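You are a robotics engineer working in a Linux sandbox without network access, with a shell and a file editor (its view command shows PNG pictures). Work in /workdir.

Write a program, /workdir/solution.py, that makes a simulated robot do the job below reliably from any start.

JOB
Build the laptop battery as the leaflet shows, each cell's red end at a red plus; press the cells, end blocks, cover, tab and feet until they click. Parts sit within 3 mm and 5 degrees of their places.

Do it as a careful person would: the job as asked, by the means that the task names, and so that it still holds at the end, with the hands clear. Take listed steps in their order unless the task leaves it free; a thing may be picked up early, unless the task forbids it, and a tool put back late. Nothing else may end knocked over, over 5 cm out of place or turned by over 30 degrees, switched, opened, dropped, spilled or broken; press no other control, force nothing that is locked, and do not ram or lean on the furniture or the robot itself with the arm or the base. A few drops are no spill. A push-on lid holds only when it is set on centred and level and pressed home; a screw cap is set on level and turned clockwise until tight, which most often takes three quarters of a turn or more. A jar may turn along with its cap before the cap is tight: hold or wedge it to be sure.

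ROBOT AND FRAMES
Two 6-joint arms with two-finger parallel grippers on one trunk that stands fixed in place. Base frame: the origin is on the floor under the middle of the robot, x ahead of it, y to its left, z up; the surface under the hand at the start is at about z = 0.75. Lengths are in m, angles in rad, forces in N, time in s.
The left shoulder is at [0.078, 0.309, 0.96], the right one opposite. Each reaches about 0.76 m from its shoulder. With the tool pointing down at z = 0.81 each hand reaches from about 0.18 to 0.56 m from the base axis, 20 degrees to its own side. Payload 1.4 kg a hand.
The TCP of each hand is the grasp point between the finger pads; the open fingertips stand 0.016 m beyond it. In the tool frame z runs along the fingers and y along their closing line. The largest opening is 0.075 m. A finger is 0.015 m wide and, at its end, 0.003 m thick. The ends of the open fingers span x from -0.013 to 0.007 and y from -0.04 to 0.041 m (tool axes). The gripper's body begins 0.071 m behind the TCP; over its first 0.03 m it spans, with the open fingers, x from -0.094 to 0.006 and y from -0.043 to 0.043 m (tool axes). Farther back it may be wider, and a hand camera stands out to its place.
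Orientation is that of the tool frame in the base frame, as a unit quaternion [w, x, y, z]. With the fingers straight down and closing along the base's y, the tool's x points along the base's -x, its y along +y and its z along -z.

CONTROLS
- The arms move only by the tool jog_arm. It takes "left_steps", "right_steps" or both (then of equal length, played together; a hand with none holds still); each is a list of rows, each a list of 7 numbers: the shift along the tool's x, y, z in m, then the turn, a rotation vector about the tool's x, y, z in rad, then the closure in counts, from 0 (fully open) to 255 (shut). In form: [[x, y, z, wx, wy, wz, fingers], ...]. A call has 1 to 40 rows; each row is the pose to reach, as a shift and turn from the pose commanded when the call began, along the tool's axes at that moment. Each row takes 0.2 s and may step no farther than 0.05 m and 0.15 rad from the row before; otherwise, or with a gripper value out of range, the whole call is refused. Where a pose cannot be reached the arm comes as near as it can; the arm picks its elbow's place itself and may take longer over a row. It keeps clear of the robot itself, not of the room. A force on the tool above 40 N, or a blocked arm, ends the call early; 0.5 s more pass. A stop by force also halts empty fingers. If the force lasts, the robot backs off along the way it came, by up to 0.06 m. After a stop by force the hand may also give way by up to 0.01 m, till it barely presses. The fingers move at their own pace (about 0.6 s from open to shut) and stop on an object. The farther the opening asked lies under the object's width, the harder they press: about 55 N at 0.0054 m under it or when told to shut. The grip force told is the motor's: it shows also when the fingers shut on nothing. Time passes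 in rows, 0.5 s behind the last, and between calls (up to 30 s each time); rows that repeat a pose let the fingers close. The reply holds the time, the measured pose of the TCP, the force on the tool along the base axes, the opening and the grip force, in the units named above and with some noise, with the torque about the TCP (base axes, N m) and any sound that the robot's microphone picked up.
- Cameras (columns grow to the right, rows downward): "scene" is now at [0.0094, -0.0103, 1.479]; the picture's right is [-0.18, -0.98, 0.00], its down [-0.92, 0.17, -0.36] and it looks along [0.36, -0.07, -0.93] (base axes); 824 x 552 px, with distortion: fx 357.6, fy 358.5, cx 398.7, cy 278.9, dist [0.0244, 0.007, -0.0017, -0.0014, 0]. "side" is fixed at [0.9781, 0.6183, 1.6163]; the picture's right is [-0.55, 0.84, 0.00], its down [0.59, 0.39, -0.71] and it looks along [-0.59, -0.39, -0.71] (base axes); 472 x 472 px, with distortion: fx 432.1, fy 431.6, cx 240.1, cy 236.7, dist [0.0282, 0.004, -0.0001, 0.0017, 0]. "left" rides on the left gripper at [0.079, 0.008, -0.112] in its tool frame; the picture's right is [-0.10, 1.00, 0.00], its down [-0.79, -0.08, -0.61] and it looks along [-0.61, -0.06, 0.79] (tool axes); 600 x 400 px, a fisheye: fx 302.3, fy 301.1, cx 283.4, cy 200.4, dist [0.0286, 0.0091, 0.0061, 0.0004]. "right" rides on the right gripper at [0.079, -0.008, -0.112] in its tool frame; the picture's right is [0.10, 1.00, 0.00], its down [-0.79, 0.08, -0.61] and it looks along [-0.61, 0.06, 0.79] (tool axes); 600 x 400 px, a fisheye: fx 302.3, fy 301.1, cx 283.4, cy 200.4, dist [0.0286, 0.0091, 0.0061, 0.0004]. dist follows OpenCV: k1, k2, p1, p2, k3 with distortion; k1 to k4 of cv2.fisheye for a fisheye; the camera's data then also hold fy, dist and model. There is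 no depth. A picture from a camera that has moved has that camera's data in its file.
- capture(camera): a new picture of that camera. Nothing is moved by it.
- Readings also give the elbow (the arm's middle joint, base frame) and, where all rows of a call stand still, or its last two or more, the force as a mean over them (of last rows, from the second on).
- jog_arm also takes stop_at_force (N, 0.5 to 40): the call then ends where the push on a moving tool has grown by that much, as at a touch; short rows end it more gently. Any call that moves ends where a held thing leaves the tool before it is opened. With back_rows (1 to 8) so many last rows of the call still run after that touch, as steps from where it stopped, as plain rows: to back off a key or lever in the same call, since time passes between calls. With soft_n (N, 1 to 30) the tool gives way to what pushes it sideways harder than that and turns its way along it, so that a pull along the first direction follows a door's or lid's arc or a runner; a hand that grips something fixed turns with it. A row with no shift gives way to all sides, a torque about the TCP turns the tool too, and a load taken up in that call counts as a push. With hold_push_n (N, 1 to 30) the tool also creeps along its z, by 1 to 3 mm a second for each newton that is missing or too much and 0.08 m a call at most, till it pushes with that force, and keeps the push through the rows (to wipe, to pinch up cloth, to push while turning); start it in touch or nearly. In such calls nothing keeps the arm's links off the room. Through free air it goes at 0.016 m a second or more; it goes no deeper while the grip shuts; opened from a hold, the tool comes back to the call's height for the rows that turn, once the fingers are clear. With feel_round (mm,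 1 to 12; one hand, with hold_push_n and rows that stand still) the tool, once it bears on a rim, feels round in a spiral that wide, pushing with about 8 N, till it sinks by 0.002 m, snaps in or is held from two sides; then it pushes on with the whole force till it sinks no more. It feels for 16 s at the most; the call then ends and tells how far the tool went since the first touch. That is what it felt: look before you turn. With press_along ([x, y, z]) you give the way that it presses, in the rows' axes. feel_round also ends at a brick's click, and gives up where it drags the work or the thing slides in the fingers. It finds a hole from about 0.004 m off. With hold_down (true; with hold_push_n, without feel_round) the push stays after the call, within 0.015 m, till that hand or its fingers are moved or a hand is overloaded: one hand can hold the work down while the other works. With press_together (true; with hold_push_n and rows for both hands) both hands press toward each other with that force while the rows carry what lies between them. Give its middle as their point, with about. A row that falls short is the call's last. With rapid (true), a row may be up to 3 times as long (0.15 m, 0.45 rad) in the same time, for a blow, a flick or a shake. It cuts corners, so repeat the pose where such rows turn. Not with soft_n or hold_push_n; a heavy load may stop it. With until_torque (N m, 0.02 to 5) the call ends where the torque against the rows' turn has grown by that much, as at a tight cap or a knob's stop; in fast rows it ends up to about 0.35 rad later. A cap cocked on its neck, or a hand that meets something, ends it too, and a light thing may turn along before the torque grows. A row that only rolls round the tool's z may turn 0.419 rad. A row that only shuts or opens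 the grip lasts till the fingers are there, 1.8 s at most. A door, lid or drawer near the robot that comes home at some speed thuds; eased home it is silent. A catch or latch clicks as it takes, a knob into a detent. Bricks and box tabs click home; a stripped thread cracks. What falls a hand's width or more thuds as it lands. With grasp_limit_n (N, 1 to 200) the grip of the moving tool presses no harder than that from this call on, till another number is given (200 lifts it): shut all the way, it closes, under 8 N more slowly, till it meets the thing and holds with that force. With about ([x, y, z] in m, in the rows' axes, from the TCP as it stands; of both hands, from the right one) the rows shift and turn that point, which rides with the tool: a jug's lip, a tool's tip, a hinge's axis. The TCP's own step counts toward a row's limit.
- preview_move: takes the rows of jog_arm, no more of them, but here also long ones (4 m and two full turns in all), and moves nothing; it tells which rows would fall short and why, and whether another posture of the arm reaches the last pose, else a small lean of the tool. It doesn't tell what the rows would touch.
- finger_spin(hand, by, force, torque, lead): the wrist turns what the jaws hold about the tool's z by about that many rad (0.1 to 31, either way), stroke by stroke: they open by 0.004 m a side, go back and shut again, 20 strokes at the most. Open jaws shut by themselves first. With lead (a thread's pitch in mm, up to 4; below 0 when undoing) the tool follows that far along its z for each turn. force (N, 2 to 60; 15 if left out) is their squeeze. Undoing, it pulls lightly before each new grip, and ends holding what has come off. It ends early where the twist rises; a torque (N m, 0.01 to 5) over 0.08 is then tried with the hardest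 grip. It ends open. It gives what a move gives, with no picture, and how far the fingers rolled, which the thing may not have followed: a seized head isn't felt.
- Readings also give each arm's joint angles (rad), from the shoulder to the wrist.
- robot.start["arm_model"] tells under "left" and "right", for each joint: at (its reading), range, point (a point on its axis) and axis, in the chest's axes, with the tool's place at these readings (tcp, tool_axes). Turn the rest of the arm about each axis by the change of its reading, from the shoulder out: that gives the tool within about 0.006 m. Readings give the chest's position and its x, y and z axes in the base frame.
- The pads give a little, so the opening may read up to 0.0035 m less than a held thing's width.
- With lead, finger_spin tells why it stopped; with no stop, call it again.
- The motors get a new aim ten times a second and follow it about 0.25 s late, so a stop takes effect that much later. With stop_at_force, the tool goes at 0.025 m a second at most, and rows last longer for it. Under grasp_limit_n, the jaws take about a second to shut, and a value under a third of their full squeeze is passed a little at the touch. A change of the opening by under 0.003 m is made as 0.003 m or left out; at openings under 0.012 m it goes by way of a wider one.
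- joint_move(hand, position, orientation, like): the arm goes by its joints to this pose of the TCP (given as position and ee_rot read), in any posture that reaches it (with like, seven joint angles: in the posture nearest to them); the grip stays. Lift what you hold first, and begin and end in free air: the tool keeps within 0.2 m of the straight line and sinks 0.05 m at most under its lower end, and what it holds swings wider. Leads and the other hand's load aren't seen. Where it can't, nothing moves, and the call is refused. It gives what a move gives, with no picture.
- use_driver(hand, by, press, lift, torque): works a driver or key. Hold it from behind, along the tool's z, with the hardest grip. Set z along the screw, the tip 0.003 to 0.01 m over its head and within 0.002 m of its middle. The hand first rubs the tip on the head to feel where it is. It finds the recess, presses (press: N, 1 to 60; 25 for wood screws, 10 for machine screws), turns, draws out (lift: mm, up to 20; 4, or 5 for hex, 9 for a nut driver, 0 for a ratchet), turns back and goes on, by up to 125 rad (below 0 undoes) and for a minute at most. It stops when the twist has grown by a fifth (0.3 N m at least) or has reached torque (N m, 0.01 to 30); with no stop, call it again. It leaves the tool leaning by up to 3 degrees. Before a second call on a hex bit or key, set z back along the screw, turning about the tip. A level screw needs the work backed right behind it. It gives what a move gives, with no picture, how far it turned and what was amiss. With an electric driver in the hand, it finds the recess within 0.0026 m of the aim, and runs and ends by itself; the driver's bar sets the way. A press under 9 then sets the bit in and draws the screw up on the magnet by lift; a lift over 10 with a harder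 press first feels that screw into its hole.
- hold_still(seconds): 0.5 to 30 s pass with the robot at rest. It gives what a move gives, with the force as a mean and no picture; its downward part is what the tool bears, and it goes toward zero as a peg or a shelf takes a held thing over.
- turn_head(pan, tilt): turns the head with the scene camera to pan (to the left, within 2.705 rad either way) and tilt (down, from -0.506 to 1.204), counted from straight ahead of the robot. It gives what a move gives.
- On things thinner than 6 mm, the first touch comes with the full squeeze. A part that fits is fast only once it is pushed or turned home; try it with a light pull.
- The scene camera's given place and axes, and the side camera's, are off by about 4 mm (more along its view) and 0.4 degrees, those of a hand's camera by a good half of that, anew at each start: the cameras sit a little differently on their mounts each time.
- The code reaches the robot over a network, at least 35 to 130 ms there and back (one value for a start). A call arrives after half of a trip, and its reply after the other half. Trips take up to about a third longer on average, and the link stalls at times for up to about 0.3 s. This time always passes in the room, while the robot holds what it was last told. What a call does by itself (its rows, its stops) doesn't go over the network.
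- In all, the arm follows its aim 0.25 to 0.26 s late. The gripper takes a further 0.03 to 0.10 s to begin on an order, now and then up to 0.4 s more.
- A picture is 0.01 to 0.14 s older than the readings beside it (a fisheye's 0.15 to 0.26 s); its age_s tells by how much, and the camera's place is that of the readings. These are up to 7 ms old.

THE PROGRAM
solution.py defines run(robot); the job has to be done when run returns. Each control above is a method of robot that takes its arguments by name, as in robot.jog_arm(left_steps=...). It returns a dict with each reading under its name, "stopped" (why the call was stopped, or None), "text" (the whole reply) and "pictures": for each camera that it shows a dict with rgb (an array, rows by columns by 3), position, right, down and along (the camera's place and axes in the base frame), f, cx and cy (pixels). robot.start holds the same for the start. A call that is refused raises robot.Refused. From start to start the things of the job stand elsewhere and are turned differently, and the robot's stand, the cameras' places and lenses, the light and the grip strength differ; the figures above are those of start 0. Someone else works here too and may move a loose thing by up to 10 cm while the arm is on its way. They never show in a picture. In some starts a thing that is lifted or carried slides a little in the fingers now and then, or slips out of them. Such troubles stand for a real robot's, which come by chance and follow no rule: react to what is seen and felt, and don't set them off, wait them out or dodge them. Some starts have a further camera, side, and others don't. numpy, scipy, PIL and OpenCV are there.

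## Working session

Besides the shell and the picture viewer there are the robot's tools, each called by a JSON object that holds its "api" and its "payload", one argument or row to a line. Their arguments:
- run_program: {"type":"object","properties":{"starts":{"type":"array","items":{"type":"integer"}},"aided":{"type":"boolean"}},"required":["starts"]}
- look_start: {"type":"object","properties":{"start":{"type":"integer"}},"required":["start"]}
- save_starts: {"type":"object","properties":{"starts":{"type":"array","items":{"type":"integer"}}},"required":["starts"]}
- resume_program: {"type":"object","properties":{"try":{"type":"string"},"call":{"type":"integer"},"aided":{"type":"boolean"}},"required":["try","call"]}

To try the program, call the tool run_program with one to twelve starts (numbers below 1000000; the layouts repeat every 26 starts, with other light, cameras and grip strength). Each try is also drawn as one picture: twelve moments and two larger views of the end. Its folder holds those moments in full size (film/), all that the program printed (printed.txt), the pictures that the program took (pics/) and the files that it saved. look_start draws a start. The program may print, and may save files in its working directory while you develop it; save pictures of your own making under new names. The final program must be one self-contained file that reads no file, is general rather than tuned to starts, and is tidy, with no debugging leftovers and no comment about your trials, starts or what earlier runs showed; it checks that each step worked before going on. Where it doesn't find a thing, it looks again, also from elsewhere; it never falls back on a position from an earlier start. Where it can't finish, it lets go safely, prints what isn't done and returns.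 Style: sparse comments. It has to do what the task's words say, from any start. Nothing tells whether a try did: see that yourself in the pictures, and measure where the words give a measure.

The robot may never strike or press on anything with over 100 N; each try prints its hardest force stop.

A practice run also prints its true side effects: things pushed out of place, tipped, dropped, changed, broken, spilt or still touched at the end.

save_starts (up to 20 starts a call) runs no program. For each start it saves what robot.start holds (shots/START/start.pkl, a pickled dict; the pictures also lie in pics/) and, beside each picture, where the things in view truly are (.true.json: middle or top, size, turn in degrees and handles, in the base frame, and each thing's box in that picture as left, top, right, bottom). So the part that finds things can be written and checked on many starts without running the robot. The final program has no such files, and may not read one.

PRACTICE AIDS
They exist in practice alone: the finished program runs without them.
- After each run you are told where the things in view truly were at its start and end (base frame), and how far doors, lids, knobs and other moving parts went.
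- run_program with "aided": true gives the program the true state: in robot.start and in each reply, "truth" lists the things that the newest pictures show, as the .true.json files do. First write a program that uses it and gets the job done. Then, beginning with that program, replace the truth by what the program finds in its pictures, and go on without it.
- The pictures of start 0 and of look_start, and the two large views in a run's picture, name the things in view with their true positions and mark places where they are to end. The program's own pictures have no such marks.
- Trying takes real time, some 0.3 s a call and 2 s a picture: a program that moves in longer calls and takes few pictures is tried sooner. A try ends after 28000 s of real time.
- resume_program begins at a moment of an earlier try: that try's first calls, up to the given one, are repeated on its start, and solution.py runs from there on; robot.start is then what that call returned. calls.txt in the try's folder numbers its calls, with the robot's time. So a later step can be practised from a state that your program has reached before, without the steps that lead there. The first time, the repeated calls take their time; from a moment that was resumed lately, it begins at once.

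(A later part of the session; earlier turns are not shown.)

```bash
cd /workdir && wc -l src/*.py && cat src/90_job.py
```

```text
    72 src/10_math.py
    61 src/20_kin.py
    86 src/30_solid.py
   182 src/40_world.py
   172 src/50_vision.py
   223 src/55_find.py
   329 src/60_arm.py
   248 src/70_plan.py
   248 src/80_scene.py
   311 src/90_job.py
  1932 total
# ---------------------------------------------------------------- the job

GRIP_FORCE, PRESS_FORCES = 40, (14, 20, 26, 31, 36)
PRESS_POINT, CELL_UNDER_TIPS = np.array([5.8, 0, 15.5]), np.array([1.5, 0, 24.7])


class Job:
    """Fills the seats in the leaflet's order."""

    def __init__(self, robot):
        self.robot, self.scene, self.planner, self.last_move = robot, Scene(robot), None, None

    @property
    def clicked(self):
        return any("snap" in sound or "click" in sound for arm in self.scene.arms for sound in arm.heard)

    def forget_sounds(self):
        for arm in self.scene.arms:
            arm.heard.clear()

    def check_hold(self, arm, view, covs):
        """Measures how the part lies in the fingers; a wider covariance wins only if it fits clearly better."""
        turn, believed, least = np.kron(np.eye(2), arm.tool[:3, :3]), arm.tool @ arm.hold, 0.2
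        for cov in (turn @ cov @ turn.T for cov in covs):
            fit = align(view, arm.load.model, believed, cov, self.scene.fixed + self.scene.loose(), 2.0)
            note("hold", f"{fit.score:.2f}/{fit.count}", turn.T @ offset(fit.T, believed), arm.width)
            if fit.score > least and plausible(offset(fit.T, believed), cov):
                arm.hold, least = inv(arm.tool) @ fit.T, fit.score + 0.08

    def pick(self, part, move):
        scene, arm, planned = self.scene, move.arm, part.T
        arm.opening = min(move.width + move.gap, OPEN)
        scene.reach(arm, pose(22 * way_out(move.take)) @ move.take)
        part.mishaps += 1
        if not scene.refine(part, scene.look(arm), spread((1.5, 1.5, 0.3), (0.7, 0.7, 2))) and part.mishaps % 2:
            raise Trouble(f"the {part.kind.name} is not under the fingers")
        take = part.T @ inv(planned) @ move.take
        arm.land(take)
        arm.grip(0, grasp_limit_n=GRIP_FORCE)
        note("width", arm.width, move.width)
        if abs(arm.width + PAD_GIVE - move.width) > 1.8:
            arm.grip(min(max(move.width, arm.width) + move.gap, OPEN))
            arm.back_off()
            raise Trouble(f"the grasp of the {part.kind.name} failed")
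        scene.parts.remove(part)
        arm.load, arm.hold, self.last_move, part.mishaps = part, move.hold, move, 0
        view = scene.look(arm)
        arm.hold = nudged(move.hold, offset(inv(arm.tool) @ part.T, inv(take) @ part.T) * (1, 0, 1, 0, 1, 0))
        self.check_hold(arm, view, [spread((0.8, 0.4, 0.5), (0.5, 1.5, 0.5))])
        arm.back_off()

    def look_at_load(self, arm):
        view = self.scene.look(arm)
        if arm.load.kind is not FOOT:  # grey on grey shows too little
            self.check_hold(arm, view, [spread((0.5, 0.3, 0.4), (0.4, 1.5, 0.4)), spread((3, 0.3, 3), (0.5, 4, 0.5))])

    def bring(self, arm, target):
        """Carries the part to above the target and makes sure that it is still held, and how."""
        self.scene.reach(arm, raised(target @ inv(arm.hold), 22))
        if abs(arm.width + PAD_GIVE - self.last_move.width) > 4:
            raise Trouble(f"the {arm.load.kind.name} has slipped out")
        self.look_at_load(arm)

    def let_go(self, arm, gap):
        part = arm.load
        part.T, part.charts = arm.tool @ arm.hold, []
        part.top = part.T[:3, 2]
        arm.send([arm.q])
        arm.load = None
        self.scene.parts.append(part)
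        arm.grip(min(arm.width + PAD_GIVE + gap, OPEN))
        arm.back_off()

    def set_down(self, arm, target):
        self.bring(arm, target)
        T = target @ inv(arm.hold)
        arm.bear([(raised(T, 6), np.zeros(3), 3), (T, -EZ, 3), (T, -EZ, 1)], arm.hold[:3, 3])
        note("set down", offset(arm.tool, T))
        if offset(arm.tool, T)[2] > 6:
            arm.back_off()
            self.scene.survey()
            self.scene.blocked.append(arm.load.kind.hull.moved(target))
            raise Trouble(f"something lies where the {arm.load.kind.name} was to be put down")
        self.let_go(arm, PICK_GAP)

    def ease_in(self, arm, seat, target, signs):
        """Comes down beside the seat with the leading edge low, drags that edge against the far rim, and levels."""
        size, axes = seat.kind.size, self.scene.battery.T[:3, :2]
        sole, T = target[:3, 3] - EZ * size[2] / 2, target @ inv(arm.hold)

        def tool_at(shift, height):
            slope = axes @ (np.sign(shift) * np.clip(seat.dip / size[:2], -8 * DEG, 8 * DEG))
            return pose(sole + axes @ shift + EZ * (height - sole[2]), np.cross(slope, EZ)) @ pose(-sole) @ T

        shift, legs = signs * np.sum([slide for slide, _ in seat.slides], 0), []
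        arm.go(tool_at(shift, seat.slides[0][1] + 13), 10, rest=0)
        for slide, height in seat.slides:
            legs += [(tool_at(shift, height - 0.3), np.zeros(3), 4), (tool_at(shift, height), -(2.5 if legs else 1.2) * EZ, 2)]
            moved_on = pose(-axes @ (signs * slide)) @ tool_at(shift, height)
            drag = -seat.drag * axes @ unit(np.sign(signs * slide))
            legs += [(moved_on, drag - 1.2 * EZ, 4), (moved_on, drag - 0.5 * EZ, 1)]
            shift = shift - signs * slide
        legs += [(moved_on, 0.3 * drag - seat.weight * EZ, 2), (T, 0.3 * drag - seat.weight * EZ, 5), (T, np.zeros(3), 2)]
        arm.bear(legs, apply(inv(T), sole))
        note("read", offset(arm.tool @ arm.hold, target))

    def went_in(self, arm, seat, target):
        """Looks whether the held part is in its seat. The load bends the arm, so the calibration must not learn from this."""
        calibration = copy.deepcopy(arm.calibration)
        arm.calibration.fade(0, 2)
        self.look_at_load(arm)
        miss = offset(arm.tool @ arm.hold, self.scene.battery.T @ target)
        note("eased in", self.signs, miss, arm.heard, arm.tool @ arm.hold, truth=seat.kind)
        arm.calibration = calibration
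        self.scene.battery.cov = self.scene.battery.cov + sliding(0.6, 0.2)
        level = abs(miss[4]) < 3 * DEG or seat.kind is not CELL
        return self.clicked or bool(np.all(np.abs(miss[:2]) < seat.slack) and miss[2] < (1.7 if seat.kind in (CELL, COVER) else 2.7) and level)

    def insert(self, arm, seat, target):
        """Eases the part into its seat, from another side whenever it is left riding on a rim."""
        battery = self.scene.battery
        self.forget_sounds()
        for x, y in seat.signs:
            self.bring(arm, battery.T @ target)
            lean = battery.T[:3, 1] @ arm.tool[:3, 2]
            signs = np.array([x, np.sign(lean) if abs(lean) > 0.22 else y])  # a leaning tool can drag a part, but not shove it
            self.signs = signs * 1.0  # dbg
            self.ease_in(arm, seat, battery.T @ target, signs)
            if self.went_in(arm, seat, target):
                return self.let_go(arm, 5 if arm.width > 62 else 9 if seat.clicks else 3.2)
            arm.back_off(15)
        raise Trouble(f"the {seat.name} does not go in")

    def press(self, part, seat):
        """Presses the part with the fingertips, harder each time, until it clicks.

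        A cell rolls away under an edge and tips over its middle: it takes the flat of two fingertips, well apart.
        """
        place, point, uphill = part.place + EZ * part.kind.size[2] / 2, PRESS_POINT, np.zeros(3)
        if part.kind is CELL:
            uphill = part.T[:3, 0] * np.clip(np.round(part.T[2, 0] / 0.09), -1, 1)
            place, point = np.r_[(self.scene.battery.T @ seat.T)[:2, 3], part.place[2] + 0.8] + 10 * uphill, CELL_UNDER_TIPS
        arm, T = self.scene.aim(place, point, **seat.posture)
        down = -EZ - 0.7 * (part.kind is CELL) * T[:3, 2] * (1, 1, 0) / T[2, 2]
        arm.opening = 26 if part.kind is CELL else 6
        self.scene.reach(arm, raised(T, 16))
        arm.bear([(raised(T, 4), np.zeros(3), 3), (T, np.zeros(3), 2), (T, 3 * down, 2)], point)
        note("touch", offset(arm.tool, T), T)
        T = arm.tool
        with contextlib.suppress(Trouble):
            for force in PRESS_FORCES:
                if not self.clicked:
                    push = force * down - 3 * uphill
                    arm.bear([(T, push, 5), (T, push, 2), (T, 2 * down, 2)], point)
                    note("press", force, offset(arm.tool, T), arm.heard)
                    T = raised(T, min(offset(arm.tool, T)[2], 0))
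            arm.back_off()
        arm.regain_step()

    def push(self, place, shift):
        """Pushes at a place on the side of something with the shut fingertips."""
        arm, T = self.scene.aim(place, FINGER_TIP * EZ)
        points, way = apply(T, HAND_POINTS) - place, unit(shift)
        T = pose(-way * np.max(points[points[:, 2] < 10] @ way) - EZ * points[:, 2].min()) @ T
        arm.opening = 0
        self.scene.reach(arm, pose(-5 * way) @ T)
        arm.follow([(arm.joints_for(pose(shift) @ T), 2.5)], rest=1)
        arm.follow([(arm.joints_for(pose(-5 * way) @ arm.tool), 5)], rest=0)
        arm.back_off()

    def reseat_shell(self):
        """Looks at both ends of the shell in turn, and pushes it back in if it has been lifted onto a bracket."""
        scene, fine = self.scene, 0
        for end, overshoot in zip(itertools.cycle((125, -125)), np.arange(3, 9, 0.5)):
            astray = scene.shell_astray(scene.look_at(np.array([end, 0, 10]), (10, 0, 60)))
            fine = fine + 1 if astray is None else 0
            if fine == 2:
                return
            if astray is not None:
                normals = SHELL_NORMALS @ scene.shell_home[:3, :3].T
                shifts = np.sum((apply(astray, SHELL_HANDLES) - apply(scene.shell_home, SHELL_HANDLES)) * normals, 1)
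                i = shifts.argmax()
                note("push shell", i, shifts[i])
                self.push(apply(astray, SHELL_HANDLES[i]), -(shifts[i] + overshoot) * normals[i])
                scene.battery.T, scene.battery.cov = scene.shell_home, sliding(1, 0.4)
        raise Trouble("the shell is out of its brackets")

    def look_at_seat(self, seat):
        scene = self.scene
        look = functools.partial(scene.look_at, apply(scene.battery.T, seat.T[:3, 3]), PRESS_POINT + 35 * EZ, (0,), **seat.posture)
        view = look()
        if scene.shell_astray(view) is None:
            return view
        self.reseat_shell()
        return look()

    def lies_in(self, part, seat, height):
        """Looks whether the part lies in its seat, at most so high above its place."""
        scene, believed = self.scene, part.T
        view = self.look_at_seat(seat)
        place = min((scene.battery.T @ T for T in seat.ways), key=lambda T: norm(T[:3, 0] - believed[:3, 0]))
        for start, doubt in ((raised(place, height), seat.doubt), (raised(place, height / 2), 2 * seat.doubt)):
            part.T = start
            if scene.refine(part, view, doubt):
                miss = offset(part.T, place)
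                note("in seat", miss)
                most_turn = (np.inf, 15 if part.presses else 4, 6) if seat.kind is CELL else 8 if height else 4
                return bool(np.all(np.abs(miss[:2]) < seat.slack) and miss[2] < height + 2 and np.all(np.abs(miss[3:]) / DEG < most_turn))
        part.T = believed
        return False

    def plan(self, seat, part):
        """The part to use and its next move, planned from a close look."""
        scene = self.scene
        self.planner = planner = Planner(scene, seat)
        for _ in range(8):
            if not scene.count(seat.kind):
                scene.search(seat.kind)
            if part not in scene.parts:
                part = min((other for other in scene.parts if other.kind is seat.kind), key=planner.ease)
            if scene.inspect(part):
                break
        else:
            raise Trouble(f"the {seat.kind.name} is not where it seemed to be")
        move = planner.move(part)
        if not move:
            part.detours += 1
            raise Trouble(f"there is no way to grasp the {seat.kind.name}")
        note("plan", move.arm.side, move.cost, move.final, "take", move.take, "leave", move.leave)
        return part, move

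    def fetch(self, seat):
        """Carries a part to its seat, with as many changes of grasp as that takes."""
        part = None
        while True:
            part, move = self.plan(seat, part)
            target, battery = move.leave @ move.hold, self.scene.battery.T
            self.pick(part, move)
            if move.final:
                self.insert(move.arm, seat, inv(battery) @ target)
                return part
            part.detours += 1
            self.set_down(move.arm, target)

    def settle(self, part, seat):
        """Presses the part home if it has to click, and tells whether it is seated."""
        if not seat.clicks:
            return self.lies_in(part, seat, 0)
        if not self.clicked and (part.top[2] > 0 or part.kind is CELL) and self.lies_in(part, seat, seat.proud):
            self.press(part, seat)
            part.presses += 1
            if part.presses % 3 == 0 and part.kind in (FOOT, TAB):  # these look the same upside down, but then never click
                part.top = -part.top
        return self.clicked

    def fill(self, seat, attempt):
        scene = self.scene
        part = next((part for part in scene.parts if part.kind is seat.kind and norm(part.place - seat.T[:3, 3]) < 14), None)
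        if attempt % 3 == 2:
            self.reseat_shell()
        elif attempt and not part:
            self.look_at_seat(seat)
            scene.survey()
        if not (part and self.settle(part, seat)):
            part = self.fetch(seat)
            if not self.settle(part, seat):
                raise Trouble(f"the {seat.name} is not seated")
        scene.parts.remove(part)
        scene.wanted.remove(seat.kind)
        scene.battery.model = scene.battery.model + moved(seat.kind.solids, seat.T)
        self.forget_sounds()

    def recover(self):
        """Brings the arms back under control and puts down whatever they hold."""
        for arm in self.scene.arms:
            if not arm.parked:
                arm.regain_step()
            if arm.load and abs(arm.width + PAD_GIVE - self.last_move.width) > 4:
                arm.load = None
            if arm.load:
                self.set_down(arm, self.planner.aside(arm.load, self.last_move) @ arm.hold)

    def persist(self, step, arguments):
        """Tries the step with each argument in turn until it works."""
        for argument in arguments:
            try:
                self.recover()
                step(argument)
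                return True
            except (Trouble, self.robot.Refused) as trouble:
                print(f"Trouble: {trouble}")
                note("TROUBLE", trouble)
        return False

    def build(self):
        """Returns the seats that stay empty."""
        if not self.persist(self.scene.get_bearings, (0.0, -0.3, 0.3)):
            return SEATS
        for i, seat in enumerate(SEATS):
            if skip(self, seat): continue  # dbg
            note("=====", seat.name)
            if not self.persist(functools.partial(self.fill, seat), range(10)):
                return SEATS[i:]
        return []


def run(robot):
    job = Job(robot)
    empty = job.build()
    job.persist(job.scene.park, [None] * 3)
    print("Not done: " + ", ".join(seat.name for seat in empty) if empty else "The battery is built.")
```

```bash
cd /workdir && cat src/70_plan.py
```

```text
# ---------------------------------------------------------------- planning the grasps

class Seat:
    """A part's place in the battery and how it is eased into it.

    It rests `proud` above its place until it clicks. Each slide is an (x, y) offset from which the
    part is dragged to its place, and the height of its sole meanwhile, just under the rim.
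    """

    def __init__(self, name, kind, middle, proud, slides):
        self.name, self.kind, self.T, self.proud, self.slides = name, kind, pose(middle), proud, slides
        self.clicks = kind not in (BOARD, CUTOUT)
        self.most_cant = 27 if kind is CELL else 0 if self.clicks else 12
        self.dip = -5.0 if kind is COVER else 5.0 if kind in (CELL, BOARD) else (2.2, 3.0) if kind in (GAUGE, BLOCK) else 2.2
        self.drag = 4.0 if kind in (GAUGE, BLOCK, CELL) else 3.0
        self.weight = 3.0 if kind in (GAUGE, BLOCK) else 0.5 if kind is CELL else 1.5 * self.clicks
        self.signs = [(1, 1), (1, -1)] * 2 if kind in (GAUGE, BLOCK) else [(1, 1), (-1, -1), (-1, 1), (1, -1)]
        self.slack = np.array([3, 5] if kind is CELL else [2, 2])
        self.posture = {"lean": 4, "facing": EY} if kind is CELL else {"lean": 10}
        turns = (1, 6, 1.5) if kind is CELL else np.degrees(np.minimum(2.5 / kind.size[[1, 0, 0]], 0.1))
        self.doubt = spread((1.5, 1.5, proud / 2 + 0.7), turns)
        self.ways = [self.T] if kind in (CELL, COVER) else [self.T, self.T @ turned(EZ, np.pi)]


COVER_TOP = COVER_RAISE + COVER_HEIGHT
SEATS = [Seat("gauge", GAUGE, (-115.45, 0, 12.5), 1.5, [((2.5, 0), 12), ((0, 4), 9)]),
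         Seat("contact block", BLOCK, (115.45, 0, 12.5), 1.5, [((-2.5, 0), 12), ((0, 4), 9)]),
         *(Seat(f"cell {i + 1}", CELL, (x, y, 12), 7, [((2.2, 0), 12.5)]) for i, (x, y) in enumerate(BAYS)),
         Seat("board", BOARD, (-30, 0, 12), 3, [((3, 1.5), 10.4)]),
         Seat("cutout", CUTOUT, (68, 0, 12), 3, [((2.5, 1.5), 9.9)]),
         Seat("cover", COVER, (0, 0, COVER_TOP - COVER_HEIGHT / 2), 1.5, [((2, 0), 13)]),
         *(Seat(name, kind, (x, y, COVER_TOP + kind.size[2] / 2), 1.4, [((2, 2.4), COVER_TOP + 0.9)])
           for name, kind, (x, y, _, _) in zip(("left foot", "right foot", "tab"), (FOOT, FOOT, TAB), CLIPS))]

# How far the fingertips stay above a part's underside when they close along its x or y.
TIP_HEIGHTS = {GAUGE: {0: 9.5, 1: 6.5}, BLOCK: {0: 9.5, 1: 6.5}, CELL: {0: 11.5, 1: 5.3}, BOARD: {1: 12}, CUTOUT: {0: 11.5, 1: 12},
               COVER: {1: 4.0}, FOOT: {0: 3.5, 1: 3.5}, TAB: {0: 3.2, 1: 3.2}}
PICK_GAP = 10.0
HAND_SLACK = 0.05 * np.maximum(norm(HAND_POINTS - FINGER_TIP * EZ) - 8, 0)


def hand_clearances(poses, widths, solids, enough=5.0):
    """How close the hand comes to the solids in each pose; its far parts are given more room."""
    if len(poses) > 800:
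        return np.concatenate([hand_clearances(poses[i:i + 800], widths[i:i + 800], solids) for i in range(0, len(poses), 800)])
    points = (hand_outline(widths) @ poses[:, :3, :3].transpose(0, 2, 1) + poses[:, None, :3, 3]).reshape(-1, 3)
    order = np.argsort(points[:, 2])
    points, least = points[order], np.full(len(poses), enough)
    for solid in solids:
        low, high = solid.corners.min(0) - 12, solid.corners.max(0) + 12
        x, y, _ = points[:np.searchsorted(points[:, 2], high[2])].T
        near = np.flatnonzero((x > low[0]) & (x < high[0]) & (y > low[1]) & (y < high[1]))
        trial, point = np.divmod(order[near], len(HAND_POINTS))
        np.minimum.at(least, trial, solid.distance(points[near]) - HAND_SLACK[point])
    return least


class Grasps:
    """Tool poses in a part's frame from which it can be set down turned by `lying`.

    Each also comes canted, one finger lower than the other: a cell does not mind, and a block rocks a little.
    """
    CANTS = np.array([0, -6, 6, -12, 12, -19, 19, -27, 27, -35, 35, -43, 43])

    def __init__(self, kind, lying=np.eye(4), rolling=False, lift=0.0):
        size, found = np.abs(lying[:3, :3]) @ kind.size, []
        heights = TIP_HEIGHTS[kind] if lying[2, 2] > 0.5 else {axis: max(size[2] - 9, 3) for axis in (0, 1) if size[axis] < 60}
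        for axis, sign in itertools.product(heights, (1, -1)):
            closing, along, length = sign * np.eye(3)[axis], np.eye(3)[1 - axis], size[1 - axis]
            shifts = np.array([0, -0.5, 0.5, -1, 1]) * (0.4 * length - 12) if length > 50 else [0]
            cants = np.array([turned(EX if kind is CELL else along, cant * DEG) for cant in self.CANTS])
            for lean, shift in itertools.product(np.arange(-72, 73, 4) if rolling else np.arange(-44, 45, 4), shifts):
                R = pose(turn=closing * lean * DEG)[:3, :3] @ np.c_[np.cross(EZ, closing), closing, -EZ]
                if rolling and abs(lean) > 29:
                    height = max(size[2] / 2 - 5, 3)
                    tips = along * (shift - np.sign(R[:, 2] @ along) * max(3 + 6 * abs(R[:, 0] @ along) - length / 2, 0))
                else:
                    height = min(heights[axis], size[2] - 5.5)
                    tips = along * (shift - R[:, 0] @ along * 6 * np.clip(-lean / 45, -1, 1))
                tips += EZ * (height - size[2] / 2 + 6 * abs(R[2, 0]))
                pivot = pose(EZ * height / 2 * (kind is not CELL))
                cost = 0.6 * (lean / 35) ** 2 + 8 * (shift / length) ** 2 + 0.3 * max(7 + height - size[2], 0)
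                found.append((inv(lying) @ pivot @ cants @ inv(pivot) @ pose(tips, R) @ pose(-(FINGER_TIP + lift) * EZ),
                              size[axis], cost + lift ** 2))
        self.kind, self.lying = kind, lying
        self.poses, self.widths, self.costs = (np.array(column) for column in zip(*found))

    def best(self, extra_costs, count):
        """The cheapest grasps once these costs are added."""
        few, costs = copy.copy(self), self.costs + extra_costs
        few.chosen = np.argsort(costs)[:min(count, np.isfinite(costs).sum())]
        few.poses, few.widths, few.costs = self.poses[few.chosen], self.widths[few.chosen], costs[few.chosen]
        return few

    def only(self, i, extra_cost=0.0):
        return self.best(np.where(np.arange(len(self.costs)) == i, extra_cost, np.inf), 1)

    def rate(self, arm, places, most_cant, gap=PICK_GAP, fixed=(), loose=(), ample=2.5):
        """For each place of the part and each grasp the least cost, infinite if it is impossible, and the tool's pose."""
        cants = self.CANTS[np.abs(self.CANTS) <= most_cant]
        tools = np.array(places)[:, None, None] @ self.poses[:, :len(cants)]
        above = tools.copy()
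        above[..., :3, 3] += 45 * way_out(tools)
        costs = np.maximum(arm.strain_at(tools), arm.strain_at(above)) + (cants / (25 if self.kind is CELL else 11)) ** 2
        for solids, least, ample in ((fixed, 0.0, ample), (loose, -4, 4)):
            possible = np.nonzero(np.isfinite(costs))
            if solids and len(possible[0]):
                room = hand_clearances(tools[possible], self.widths[possible[1]] + gap, solids)
                costs[possible] += np.where(room > least, 0.25 * np.maximum(np.resize(ample, len(self.widths))[possible[1]] - room, 0) ** 2, np.inf)
        return costs.min(2), np.take_along_axis(tools, costs.argmin(2)[..., None, None, None], 2)[:, :, 0]


class Move:
    """One carry: the tool's poses at both ends and the part's pose in the tool. A final move ends at the seat."""

    def __init__(self, cost, arm, grasp, gap, take, leave, final):
        self.cost, self.arm, self.grasp, self.width, self.gap, self.final = cost, arm, grasp, grasp.widths[0], gap, final
        self.hold, self.take, self.leave = inv(grasp.poses[0, 0]), take, leave


def cheapest(moves):
    return min((move for move in moves if move and np.isfinite(move.cost)), key=lambda move: move.cost, default=None)


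def with_up(axis):
    """The turn that lays a part down with one of its sides up."""
    return pose(turn=np.cross(axis, EZ) * np.pi / 2)


class Planner:
    """Finds the best way for a part to its seat: directly, or by way of free spots on the mat."""
    TIGHTNESS = ((0, PICK_GAP), (0, 6), (2, PICK_GAP), (2, 6), (3.5, 8))

    def __init__(self, scene, seat):
        self.arms, self.seat, self.kind, self.loose, self.blocked = scene.arms, seat, seat.kind, scene.loose, scene.blocked
        self.fixed = scene.fixed + [box(both(900), both(900), (-300, TABLE))]
        self.targets = [scene.battery.T @ raised(T, seat.proud) for T in seat.ways]
        self.at_seat = functools.cache(self.at_seat)

    def at_seat(self, arm, lift):
        grasps = Grasps(self.kind, lift=lift)
        ample = np.where(grasps.widths > 60, 0.5, 6) if self.kind is CELL else 2.5  # fingers beside a cell catch the shell's walls
        return grasps, *grasps.rate(arm, self.targets, self.seat.most_cant, 8 * self.seat.clicks, self.fixed, ample=ample)

    def ease(self, part):
        """Ranks the parts that could fill the seat; one that lies astray on the battery comes first."""
        move = self.direct(part, 0, PICK_GAP)
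        return (move.cost if move else 20) + 3 * part.detours - 100 * np.all(np.abs(part.place[:2]) < (140, 35))

    def direct(self, part, lift, gap):
        moves = []
        for arm in self.arms:
            every, seat_costs, leaves = self.at_seat(arm, lift)
            grasps = every.best(seat_costs.min(0), 200)
            if len(grasps.costs) and (self.kind is CELL or part.T[2, 2] > 0.4):
                (costs,), (takes,) = grasps.rate(arm, [part.T], 45, gap, self.fixed, self.loose())
                costs += grasps.costs + 0.5 * arm.parked
                i = costs.argmin()
                leave = leaves[seat_costs[:, grasps.chosen[i]].argmin(), grasps.chosen[i]]
                moves.append(Move(costs[i], arm, grasps.only(i), gap, takes[i], leave, True))
        return cheapest(moves)

    def spots(self, part, lying):
        """Free poses on the mat and what it costs to go on from them. Cells go best on the rails, where they cannot roll."""
        half = np.abs(lying[:3, :3]) @ self.kind.size / 2
        grid = itertools.product(np.arange(-270, 271, 45), (-115, -55, -10), np.arange(0, 360, 30))
        spots = [(pose((x, y, half[2]), EZ * yaw * DEG) @ lying, 2.0 * (self.kind is CELL)) for x, y, yaw in grid]
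        things = self.loose(part) + self.blocked + [solid for solid in self.fixed if solid.corners[:, 2].max() > 1]
        spots = [(T, cost) for T, cost in spots if clearance(apply(T, self.kind.points[::3]), things, 9) >= 9
                 and np.all(apply(T, 0.6 * self.kind.hull.corners) @ OUTWARD.T < MAT_EDGES - 8)]
        if self.kind is CELL:
            railed = [pose((x, y, half[2]), EZ * yaw) for x, y in RAILS for yaw in (0, np.pi)]
            spots += [(T, 0.0) for T in railed if clearance(apply(T, self.kind.points), self.loose(part), 12) >= 12]
        places, costs = np.array([T for T, _ in spots]).reshape(-1, 4, 4), np.array([cost for _, cost in spots])
        costs = costs + self.onward(places, lying, self.loose(part)) + norm(places[:, :3, 3] - part.place) / 500
        return places, costs + 2.5 + 2 * part.detours

    def onward(self, places, lying, loose):
        upright = lying[2, 2] > 0.5
        least = (14.0 if upright else 28.0) + np.abs(places[:, 0, 3]) / 100
        for arm in self.arms:
            if upright:
                every, seat_costs, _ = self.at_seat(arm, 0)
                grasps = every.best(seat_costs.min(0), 30)
            else:
                every = Grasps(self.kind, rolling=True)
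                grasps = every.best(np.where(np.abs(every.poses[:, 0, :3, 2] @ lying[2, :3] + 0.74) < 0.05, 8.0, np.inf), 12)
            least = np.minimum(least, np.min(grasps.rate(arm, places, 0, PICK_GAP, self.fixed, loose)[0] + grasps.costs, 1, initial=np.inf))
        return least

    def lyings(self, part):
        """How the part may be put down next: it can be rolled by a quarter turn at a time."""
        up = part.T[2, :3]
        if self.kind is CELL or up[2] > 0.6:
            return [np.eye(4)]
        if up[2] < -0.8:
            return [with_up(sign * np.eye(3)[np.argmin(self.kind.size[:2])]) for sign in (1, -1)]
        axis = np.argmax(np.abs(up[:2]))
        return [with_up(np.sign(up[axis]) * np.eye(3)[axis])] + [np.eye(4)] * bool(up[2] > -0.5)

    def detour(self, part, lying, places, place_costs, lift, gap):
        moves, every = [], Grasps(self.kind, lying, True, lift)
        for arm in self.arms if len(places) else []:
            (costs,), (takes,) = every.rate(arm, [part.T], 45, gap, self.fixed, self.loose())
            for i in every.best(costs, 30).chosen:
                grasp = every.only(i, costs[i] + 0.5 * arm.parked)
                if not cheapest(moves) or grasp.costs[0] + place_costs.min() < cheapest(moves).cost:
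                    cost, leave = self.set_down(arm, grasp, places, place_costs, self.loose(part))
                    moves.append(Move(cost, arm, grasp, gap, takes[i], leave, False))
        return cheapest(moves)

    def set_down(self, arm, grasp, places, place_costs, loose):
        """The least cost with one grasp, and the tool's pose. The part may be let go on an edge, to fall flat."""
        closing, up = grasp.poses[0, 0, :3, 1], grasp.lying[2, :3]
        length, height = np.abs([np.cross(closing, up), up]) @ self.kind.size
        tilts = np.array([0, -0.17, 0.17, -0.35, 0.35, -0.55, 0.55]) * np.arctan2(length, height) if length < 50 else [0]
        targets = np.concatenate([raised(places @ turned(closing, a), (length * abs(np.sin(a)) - height * (1 - np.cos(a))) / 2
                                         * (self.kind is not CELL)) for a in tilts])
        base = np.concatenate([place_costs + grasp.costs[0] + 8 * a ** 2 for a in tilts])
        lowest = np.min((targets @ grasp.poses[0, 0])[:, 2] @ np.c_[HAND_POINTS, np.ones(len(HAND_POINTS))].T - HAND_SLACK, 1)
        short = np.argsort(np.where(lowest > 0.5, base + grasp.rate(arm, targets, 0)[0][:, 0], np.inf))[:60]
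        costs, leaves = grasp.rate(arm, targets[short], 0, PICK_GAP, self.fixed + loose)
        costs = costs[:, 0] + base[short]
        return costs.min(), leaves[costs.argmin(), 0]

    def aside(self, part, move):
        """The tool's pose at which to get rid of a part that is already in the hand."""
        places, costs = self.spots(part, move.grasp.lying)
        cost, leave = self.set_down(move.arm, move.grasp, places, costs, self.loose()) if len(places) else (np.inf, None)
        return leave if np.isfinite(cost) else move.take

    def move(self, part):
        """The cheapest next move; the fingers open less and reach less deep only where they have to."""
        best, stations = None, None
        for lift, gap in self.TIGHTNESS:
            best = cheapest([best, self.direct(part, lift, gap)])
            if best and best.cost < 3.2 + 2 * part.detours + lift ** 2:
                break
            stations = stations or [(lying, *self.spots(part, lying)) for lying in self.lyings(part)]
            best = cheapest([best, *(self.detour(part, *station, lift, gap) for station in stations)])
        return best or cheapest(self.askew(part, stations[0]))

    def askew(self, part, station):
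        """Moves for a part in a tight corner: the fingers come down askew and turn it as they close."""
        for angle, lift in itertools.product((-14, 14, -27, 27, -38, 38), (1, 3.5)):
            aligned = copy.copy(part)
            aligned.T = nudged(part.T, np.r_[np.zeros(5), angle * DEG])
            yield self.detour(aligned, *station, lift, 6 + 0.25 * abs(angle))
```

```bash
cd /workdir && cat src/80_scene.py && cat tmp/p7.py && cat tmp/p2.py
```

```text
# ---------------------------------------------------------------- keeping track of the bench

SWEEP = [(x, y, 0) for x in (340, 220, 90, -40, -180, -300) for y in (50, -120)]
SHELL_HANDLES = np.array([(100 * s, 29.5 * t, 4) for s, t in SIDES] + [(134.2, 0, 4), (-134.2, 0, 4)])
SHELL_NORMALS = np.array([t * EY for _, t in SIDES] + [EX, -EX])


def sliding(shift, turn_deg):
    """The covariance of something that stays flat on its support."""
    return spread((shift, shift, shift / 20), (turn_deg / 20, turn_deg / 20, turn_deg))


def align_widely(view, model, T, others):
    """The fit near the pose, unless one farther off is clearly better."""
    near = far = align(view, model, T, spread(1, 0.4), others)
    for size in (2, 1):
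        far = align(view, model, far.T, spread((3, 4, 2), (3, 1, 1.5)) * size ** 2, others)
    return far if far.score > near.score + 0.05 else near


class Scene:
    """What lies where, as the cameras show it. One arm works at a time while the other is parked."""

    def __init__(self, robot):
        self.robot, self.arms = robot, [Arm(robot, side) for side in ("right", "left")]
        self.table, *fittings = bench_solids()
        self.bench = Body(fittings, np.eye(4), np.zeros((6, 6)))
        self.battery = Body(shell_solids(), np.eye(4), sliding(0.5, 0.2))
        self.wanted, self.parts, self.doubts, self.blocked = [seat.kind for seat in SEATS], [], [], []

    @property
    def fixed(self):
        return [self.table] + CLUTTER + self.bench.solids + self.battery.solids

    @property
    def landmarks(self):
        """The fixed things that could be mistaken for parts."""
        return [solid for solid in self.bench.solids if solid.colour == CREAM] + self.battery.solids + [LEAFLET]

    @property
    def free_height(self):
        return 14 + max(22, *(solid.corners[:, 2].max() for solid in self.battery.solids + self.loose()))

    def loose(self, but=None):
        return [part.hull for part in self.parts if part is not but]

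    def park(self, but=None):
        for arm in self.arms:
            if arm is not but and not arm.parked:
                arm.cruise(arm.ready, self.free_height + 10)
                arm.swing(arm.parking)
                arm.parked = True

    def reach(self, arm, T):
        """Brings the tool to a pose from above."""
        self.park(arm)
        if arm.parked:
            arm.swing(arm.ready)
        arm.parked, rise = False, max(self.free_height - arm.lowest(T), 0)
        arm.cruise(arm.joints_for(raised(T, rise * (rise > 4))), self.free_height)
        if rise > 4:
            arm.go(T, 10)

    def head_view(self):
        """The head camera's view, placed by the mat and the shell, and the work frame in the base frame."""
        self.park()
        picture = self.robot.capture(camera="scene")["pictures"]["scene"]
        view = View(picture, told_pose(picture))
        frame = find_mat(view)
        view.T = inv(frame) @ view.T
        fit = align(view, self.bench.model + self.battery.solids, np.eye(4), spread(6, (0.4, 0.4, 1.5)), [self.table])
        view.T, frame = inv(fit.T) @ view.T, frame @ fit.T
        view.hide([PLATFORM.moved(inv(frame))], 3)
        note("head view", fit.score, view=view)
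        if fit.score < 0.2:
            raise Trouble("the mat is not in sight")
        return view, pose((*frame[:2, 3], MAT_HEIGHT), EZ * np.arctan2(frame[1, 0], frame[0, 0]))

    def get_bearings(self, pan):
        for arm in self.arms:
            arm.swing(arm.parking)
            arm.parked = True
        self.robot.turn_head(pan=pan, tilt=1.05)
        view, frame = self.head_view()
        self.parts = []
        self.adopt(Chart(view), self.wanted)
        for arm in self.arms:
            arm.calibration = Calibration(arm.chain, frame)
        for arm in self.arms[::-1]:
            view = self.calibrate(arm)
        self.check_polarity(view)

    def calibrate(self, arm):
        self.park(arm)
        for i, (x, y, z, twist, lean) in enumerate(((170, -70, 85, 0, -10), (170, -50, 70, -55, 0), (110, -30, 65, 40, 10))):
            T, cost = arm.pointing(np.array([x * arm.chain.sign, y, z]), (0, 0, 0), twist * arm.chain.sign, lean)
            if np.isfinite(cost):
                self.reach(arm, T)
                view = self.look(arm, first=i == 0)
        return view

    def check_polarity(self, view):
        """Turns the plan round if the red pluses lie at the other end of the bays."""
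        marks = apply(self.battery.T, [[(x + side, y, FLOOR) for x, y in BAYS] for side in (24, -24)])
        rgb, seen = view.sample(view.project(marks))
        plus, minus = np.sum(tone(rgb)[..., 1] * seen.all(0), 1)
        note("polarity", plus, minus, seen.all(0).sum())
        if minus > plus + 1:
            self.battery.T = self.battery.T @ turned(EZ, np.pi)

    def look(self, arm, first=False):
        """A hand camera's view; the bench and the battery in it correct the arm's calibration."""
        view = arm.picture()
        if first:
            arm.mount = arm.fit_mount(view)
            view.T = arm.tool @ arm.mount
        before = arm.tool  # dbg
        rest = [self.table] + CLUTTER + self.loose() + arm.held_solids
        self.battery.cov = self.battery.cov + sliding(0.15, 0.05)
        arm.relocate(view, self.bench.solids, self.battery.solids, rest)
        fits = []  # dbg
        for body, other in itertools.permutations((self.bench, self.battery)):
            arm.register(view, body, other.solids + rest)
            fits.append(arm.last_fit)  # dbg
        note("look", arm.side[0], *(f"{f.score:.2f}/{f.count}" for f in fits), offset(arm.tool, before), view=view)
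        return view

    def aim(self, place, in_tool, twists=(0,), **posture):
        """The arm that best puts a point of its tool on the place, and its pose."""
        options = [(arm, *arm.pointing(place, in_tool, twist, **posture), twist) for arm in self.arms for twist in twists]
        arm, T, cost, _ = min(options, key=lambda option: option[2] + 0.6 * option[0].parked + abs(option[3]) / 150)
        if not np.isfinite(cost):
            raise Trouble("a place is out of reach")
        return arm, T

    def look_at(self, place, in_tool, twists=(0, -50, 50, -90, 90), **posture):
        arm, T = self.aim(np.r_[max(place[0], -275), place[1:]], in_tool, twists, **posture)
        arm.opening = OPEN
        self.reach(arm, raised(T, max(self.free_height - arm.lowest(T), 0)))
        return self.look(arm)

    def doubted(self, kind, place):
        return any(kind is other and norm(place[:2] - there[:2]) < 12 for other, there in self.doubts)

    def adopt(self, chart, kinds):
        """Adds such parts as the chart shows; they may displace small pale guesses that no close look has borne out."""
        sure = [part.hull for part in self.parts if part.sure or part.kind in kinds or part.kind not in (FOOT, GAUGE)]
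        for kind, T in find_parts(chart, kinds, self.landmarks + sure, self.doubted):
            self.parts.append(Part(kind, T))
            note("found", kind.name, T, truth=kind)

    def survey(self):
        """Lists the parts anew with the head camera, except those that a close look has borne out."""
        chart = Chart(self.head_view()[0])
        self.parts, missing = [part for part in self.parts if part.sure], list(self.wanted)
        for part in self.parts + [arm.load for arm in self.arms if arm.load]:
            missing.remove(part.kind)
        self.adopt(chart, missing)

    def search(self, kind):
        """Looks for a part with the head camera, then with the hand cameras all over the bench."""
        if sum(other is kind for other, _ in self.doubts) < 4:
            self.survey()
        for place in SWEEP:
            if not self.count(kind):
                self.adopt(Chart(self.look_at(np.array(place), (-10, 0, 120))), [kind])
        if not self.count(kind):
            self.doubts = []
            raise Trouble(f"no {kind.name} is to be seen")

    def count(self, kind):
        return sum(part.kind is kind for part in self.parts)

    def on_battery(self, part, margin=-2):
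        return clearance(apply(part.T, part.kind.points) * (1, 1, 0), [cuboid((*2 * SHELL_HALF, 50)).moved(self.battery.T)]) < margin

    def chart_of(self, part, view):
        chart = Chart(view)
        over_battery = self.on_battery(part, 8)
        apart = [other.hull for other in self.parts if other is not part and (other.sure or norm(other.place - part.place) > 12)]
        chart.leave_out(apart + ([] if over_battery else self.landmarks))
        return chart, over_battery

    def measure(self, part, view):
        """Finds how the part lies from this view and the earlier ones, and tells whether there is a trace of it."""
        kind = part.kind
        chart, over_battery = self.chart_of(part, view)
        part.charts.append(chart)
        fit = locate(kind, part.charts, part.place)
        propped = over_battery or part.mishaps > 1
        if propped:
            fit = max((search_propped(kind, part.charts, T) for T in (fit.T, part.T)), key=lambda fit: fit.score)
        note("measure", kind.name, fit.score / fit.count, chart.shows(kind, fit.T), fit.T, truth=kind)
        part.sure = chart.shows(kind, fit.T) or propped and self.shows(chart, part, fit.T)
        if clearance(fit.T[None, :3, 3], self.battery.solids) < -3 or not (part.sure or fit.score > 0.2 * fit.count):
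            return False
        part.T = right_way_up(part, fit.T)
        lengthwise = np.r_[part.T[:3, 0] * kind.size[0] / 50, 0, 0, 0]
        self.refine(part, view, (spread(1.5, 3) if propped else spread((1, 1, 0.3), (1, 1, 2))) + np.outer(lengthwise, lengthwise))
        return True

    def refine(self, part, view, cov):
        """Fits the part's edges near its pose, and tells whether it is there."""
        fit = align(view, part.model, part.T, cov, self.fixed + self.loose(part), 2.0)
        there = fit.score > 0.38 or fit.score > 0.2 and self.shows(self.chart_of(part, view)[0], part, fit.T)
        note("refine", part.kind.name, f"{fit.score:.2f}/{fit.count}", there, fit.T, truth=part.kind)
        if there and plausible(offset(fit.T, part.T), cov):
            part.T = fit.T
        return there

    def shows(self, chart, part, T):
        """Whether the part shows at that pose, so far as nothing hides it."""
        sight = apply(T, part.kind.points) - chart.eye
        return chart.shows(part.kind, T, cast(self.fixed + self.loose(part), chart.eye, unit(sight))[0] > norm(sight) - 3)

    def inspect(self, part):
        """Measures a part from above, and from the side too unless it lies plainly flat. Forgets it if it is not there."""
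        expected = part.place
        for _ in range(2):
            part.charts, place = [], part.place
            there = self.measure(part, self.look_at(place, (35, 0, 60)))
            if norm(part.place - place) < 15:
                break
        if there and (part.T[2, 2] < 0.99 or part.mishaps or not part.sure):
            there = self.measure(part, self.look_at(part.place, (0, 0, 55), (-45, 45)))
        if there and part.sure:
            self.parts = [other for other in self.parts if other.sure or part.hull.distance(other.place[None])[0] > 0]
            return True
        self.parts.remove(part)
        self.doubts.append((part.kind, expected))
        self.adopt(part.charts[0], [part.kind])
        return False

    @property
    def shell_home(self):
        return turned(EZ, np.pi * (self.battery.T[0, 0] < 0))

    def shell_astray(self, view):
        """The shell's pose if it seems to ride on one of its brackets, else None."""
        fittings = [solid for solid in self.bench.model if solid.middle[2] > 0]
        rest = [self.table, *CLUTTER, *self.loose(), *(solid for solid in self.bench.model if solid not in fittings)]
        bench = align_widely(view, fittings, np.eye(4), self.battery.solids + rest)
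        shell = align_widely(view, self.battery.model, self.battery.T, fittings + rest)
        T = inv(bench.T) @ shell.T
        shifts = apply(T, SHELL_HANDLES) - apply(self.shell_home, SHELL_HANDLES)
        note("shell", *(f"{fit.score:.2f}/{fit.count}" for fit in (bench, shell)), T)
        sure = min(bench.score, shell.score) > 0.35 and bench.count > 40 and shell.count > 250
        return T if sure and np.any(np.abs(shifts) > (4, 4, 3.5)) else None
__name__='x'; exec(open('/workdir/tmp/p1.py').read())
np.set_printoptions(precision=2,suppress=True)
parts,arms=layout(13); p=max([p for p in parts if p.kind is CELL],key=lambda p:abs(p.T[0,3])); T0=p.T
print(np.degrees(np.arctan2(T0[1,0],T0[0,0])))
bs=bench_solids()
for lift in (0,2):
  G=Grasps(CELL,np.eye(4),True,lift)
  for ang in (0,-14,14,-27,27,-38,38):
    T=nudged(T0,np.r_[np.zeros(5),ang*DEG]); gap=7+0.22*abs(ang)
    for A in arms:
        tools=(T@G.poses).reshape(-1,4,4); W=np.repeat(G.widths,13)+gap; C=np.tile(G.CANTS,len(G.widths))
        q=A.calibration.rough_joints(tools); ok=np.all((q>JOINT_LOW+0.05)&(q<JOINT_HIGH-0.05),1)
        if not ok.any(): continue
        tools,W,C,q=tools[ok],W[ok],C[ok],q[ok]
        a=hand_clearances(tools,W,[LEAFLET],30.); b=hand_clearances(tools,W,bs+LAPTOPS)
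        sc=np.minimum(np.minimum(a/2,b*2),(q[:,2]-.5)*30); i=sc.argmax()
        print(lift,ang,A.side,'leaf %.1f rest %.1f q3 %.2f'%(a[i],b[i],q[i,2]),W[i],C[i],tools[i,:3,2],tools[i,:3,3].round(),'above',A.calibration.rough_joints(pose(45*way_out(tools[i]))@tools[i])[2].round(2))
__name__='x'; exec(open('/workdir/tmp/p1.py').read())
for s in eval(sys.argv[1]):
    parts,arms=layout(s); S=Scene(R0(s)); S.arms=arms; S.parts=parts=[Part(p.kind,p.T) for p in parts]; o=''; t=time.time()
    for seat in SEATS:
        k=seat.kind; cand=[p for p in parts if p.kind is k]
        p=min(cand,key=Planner(S,seat).ease)
        for n in range(5):
            m=Planner(S,seat).move(p)
            if m is None: o+=f' [{seat.name} NONE]'; break
            for A in arms: A.parked=A is not m.arm
            if m.final:
                if m.cost>2.5: o+=f' {seat.name}({m.arm.side[0]} {m.cost:.1f} g{m.gap:.0f})'
                break
            tg=m.leave@m.hold; p.detours+=1
            o+=f' {seat.name}>({m.arm.side[0]} {m.cost:.1f} g{m.gap:.0f} L{leanof(m.take):.0f}/{leanof(m.leave):.0f} t{leanof(-tg):.0f} @{tg[0,3]:.0f},{tg[1,3]:.0f})'
            a=np.abs(tg[2,:3]).argmax(); z=tg[:3,a]*np.sign(tg[2,a]); p.T=pose((*tg[:2,3],k.size[a]/2),pose(turn=unit(np.cross(z,EZ))*np.arccos(min(1,z[2])))[:3,:3]@tg[:3,:3])
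        parts.remove(p)
        S.battery.model=S.battery.model+moved(k.solids,seat.T)
    print(s,f'{time.time()-t:.0f}s',o,flush=True)
```

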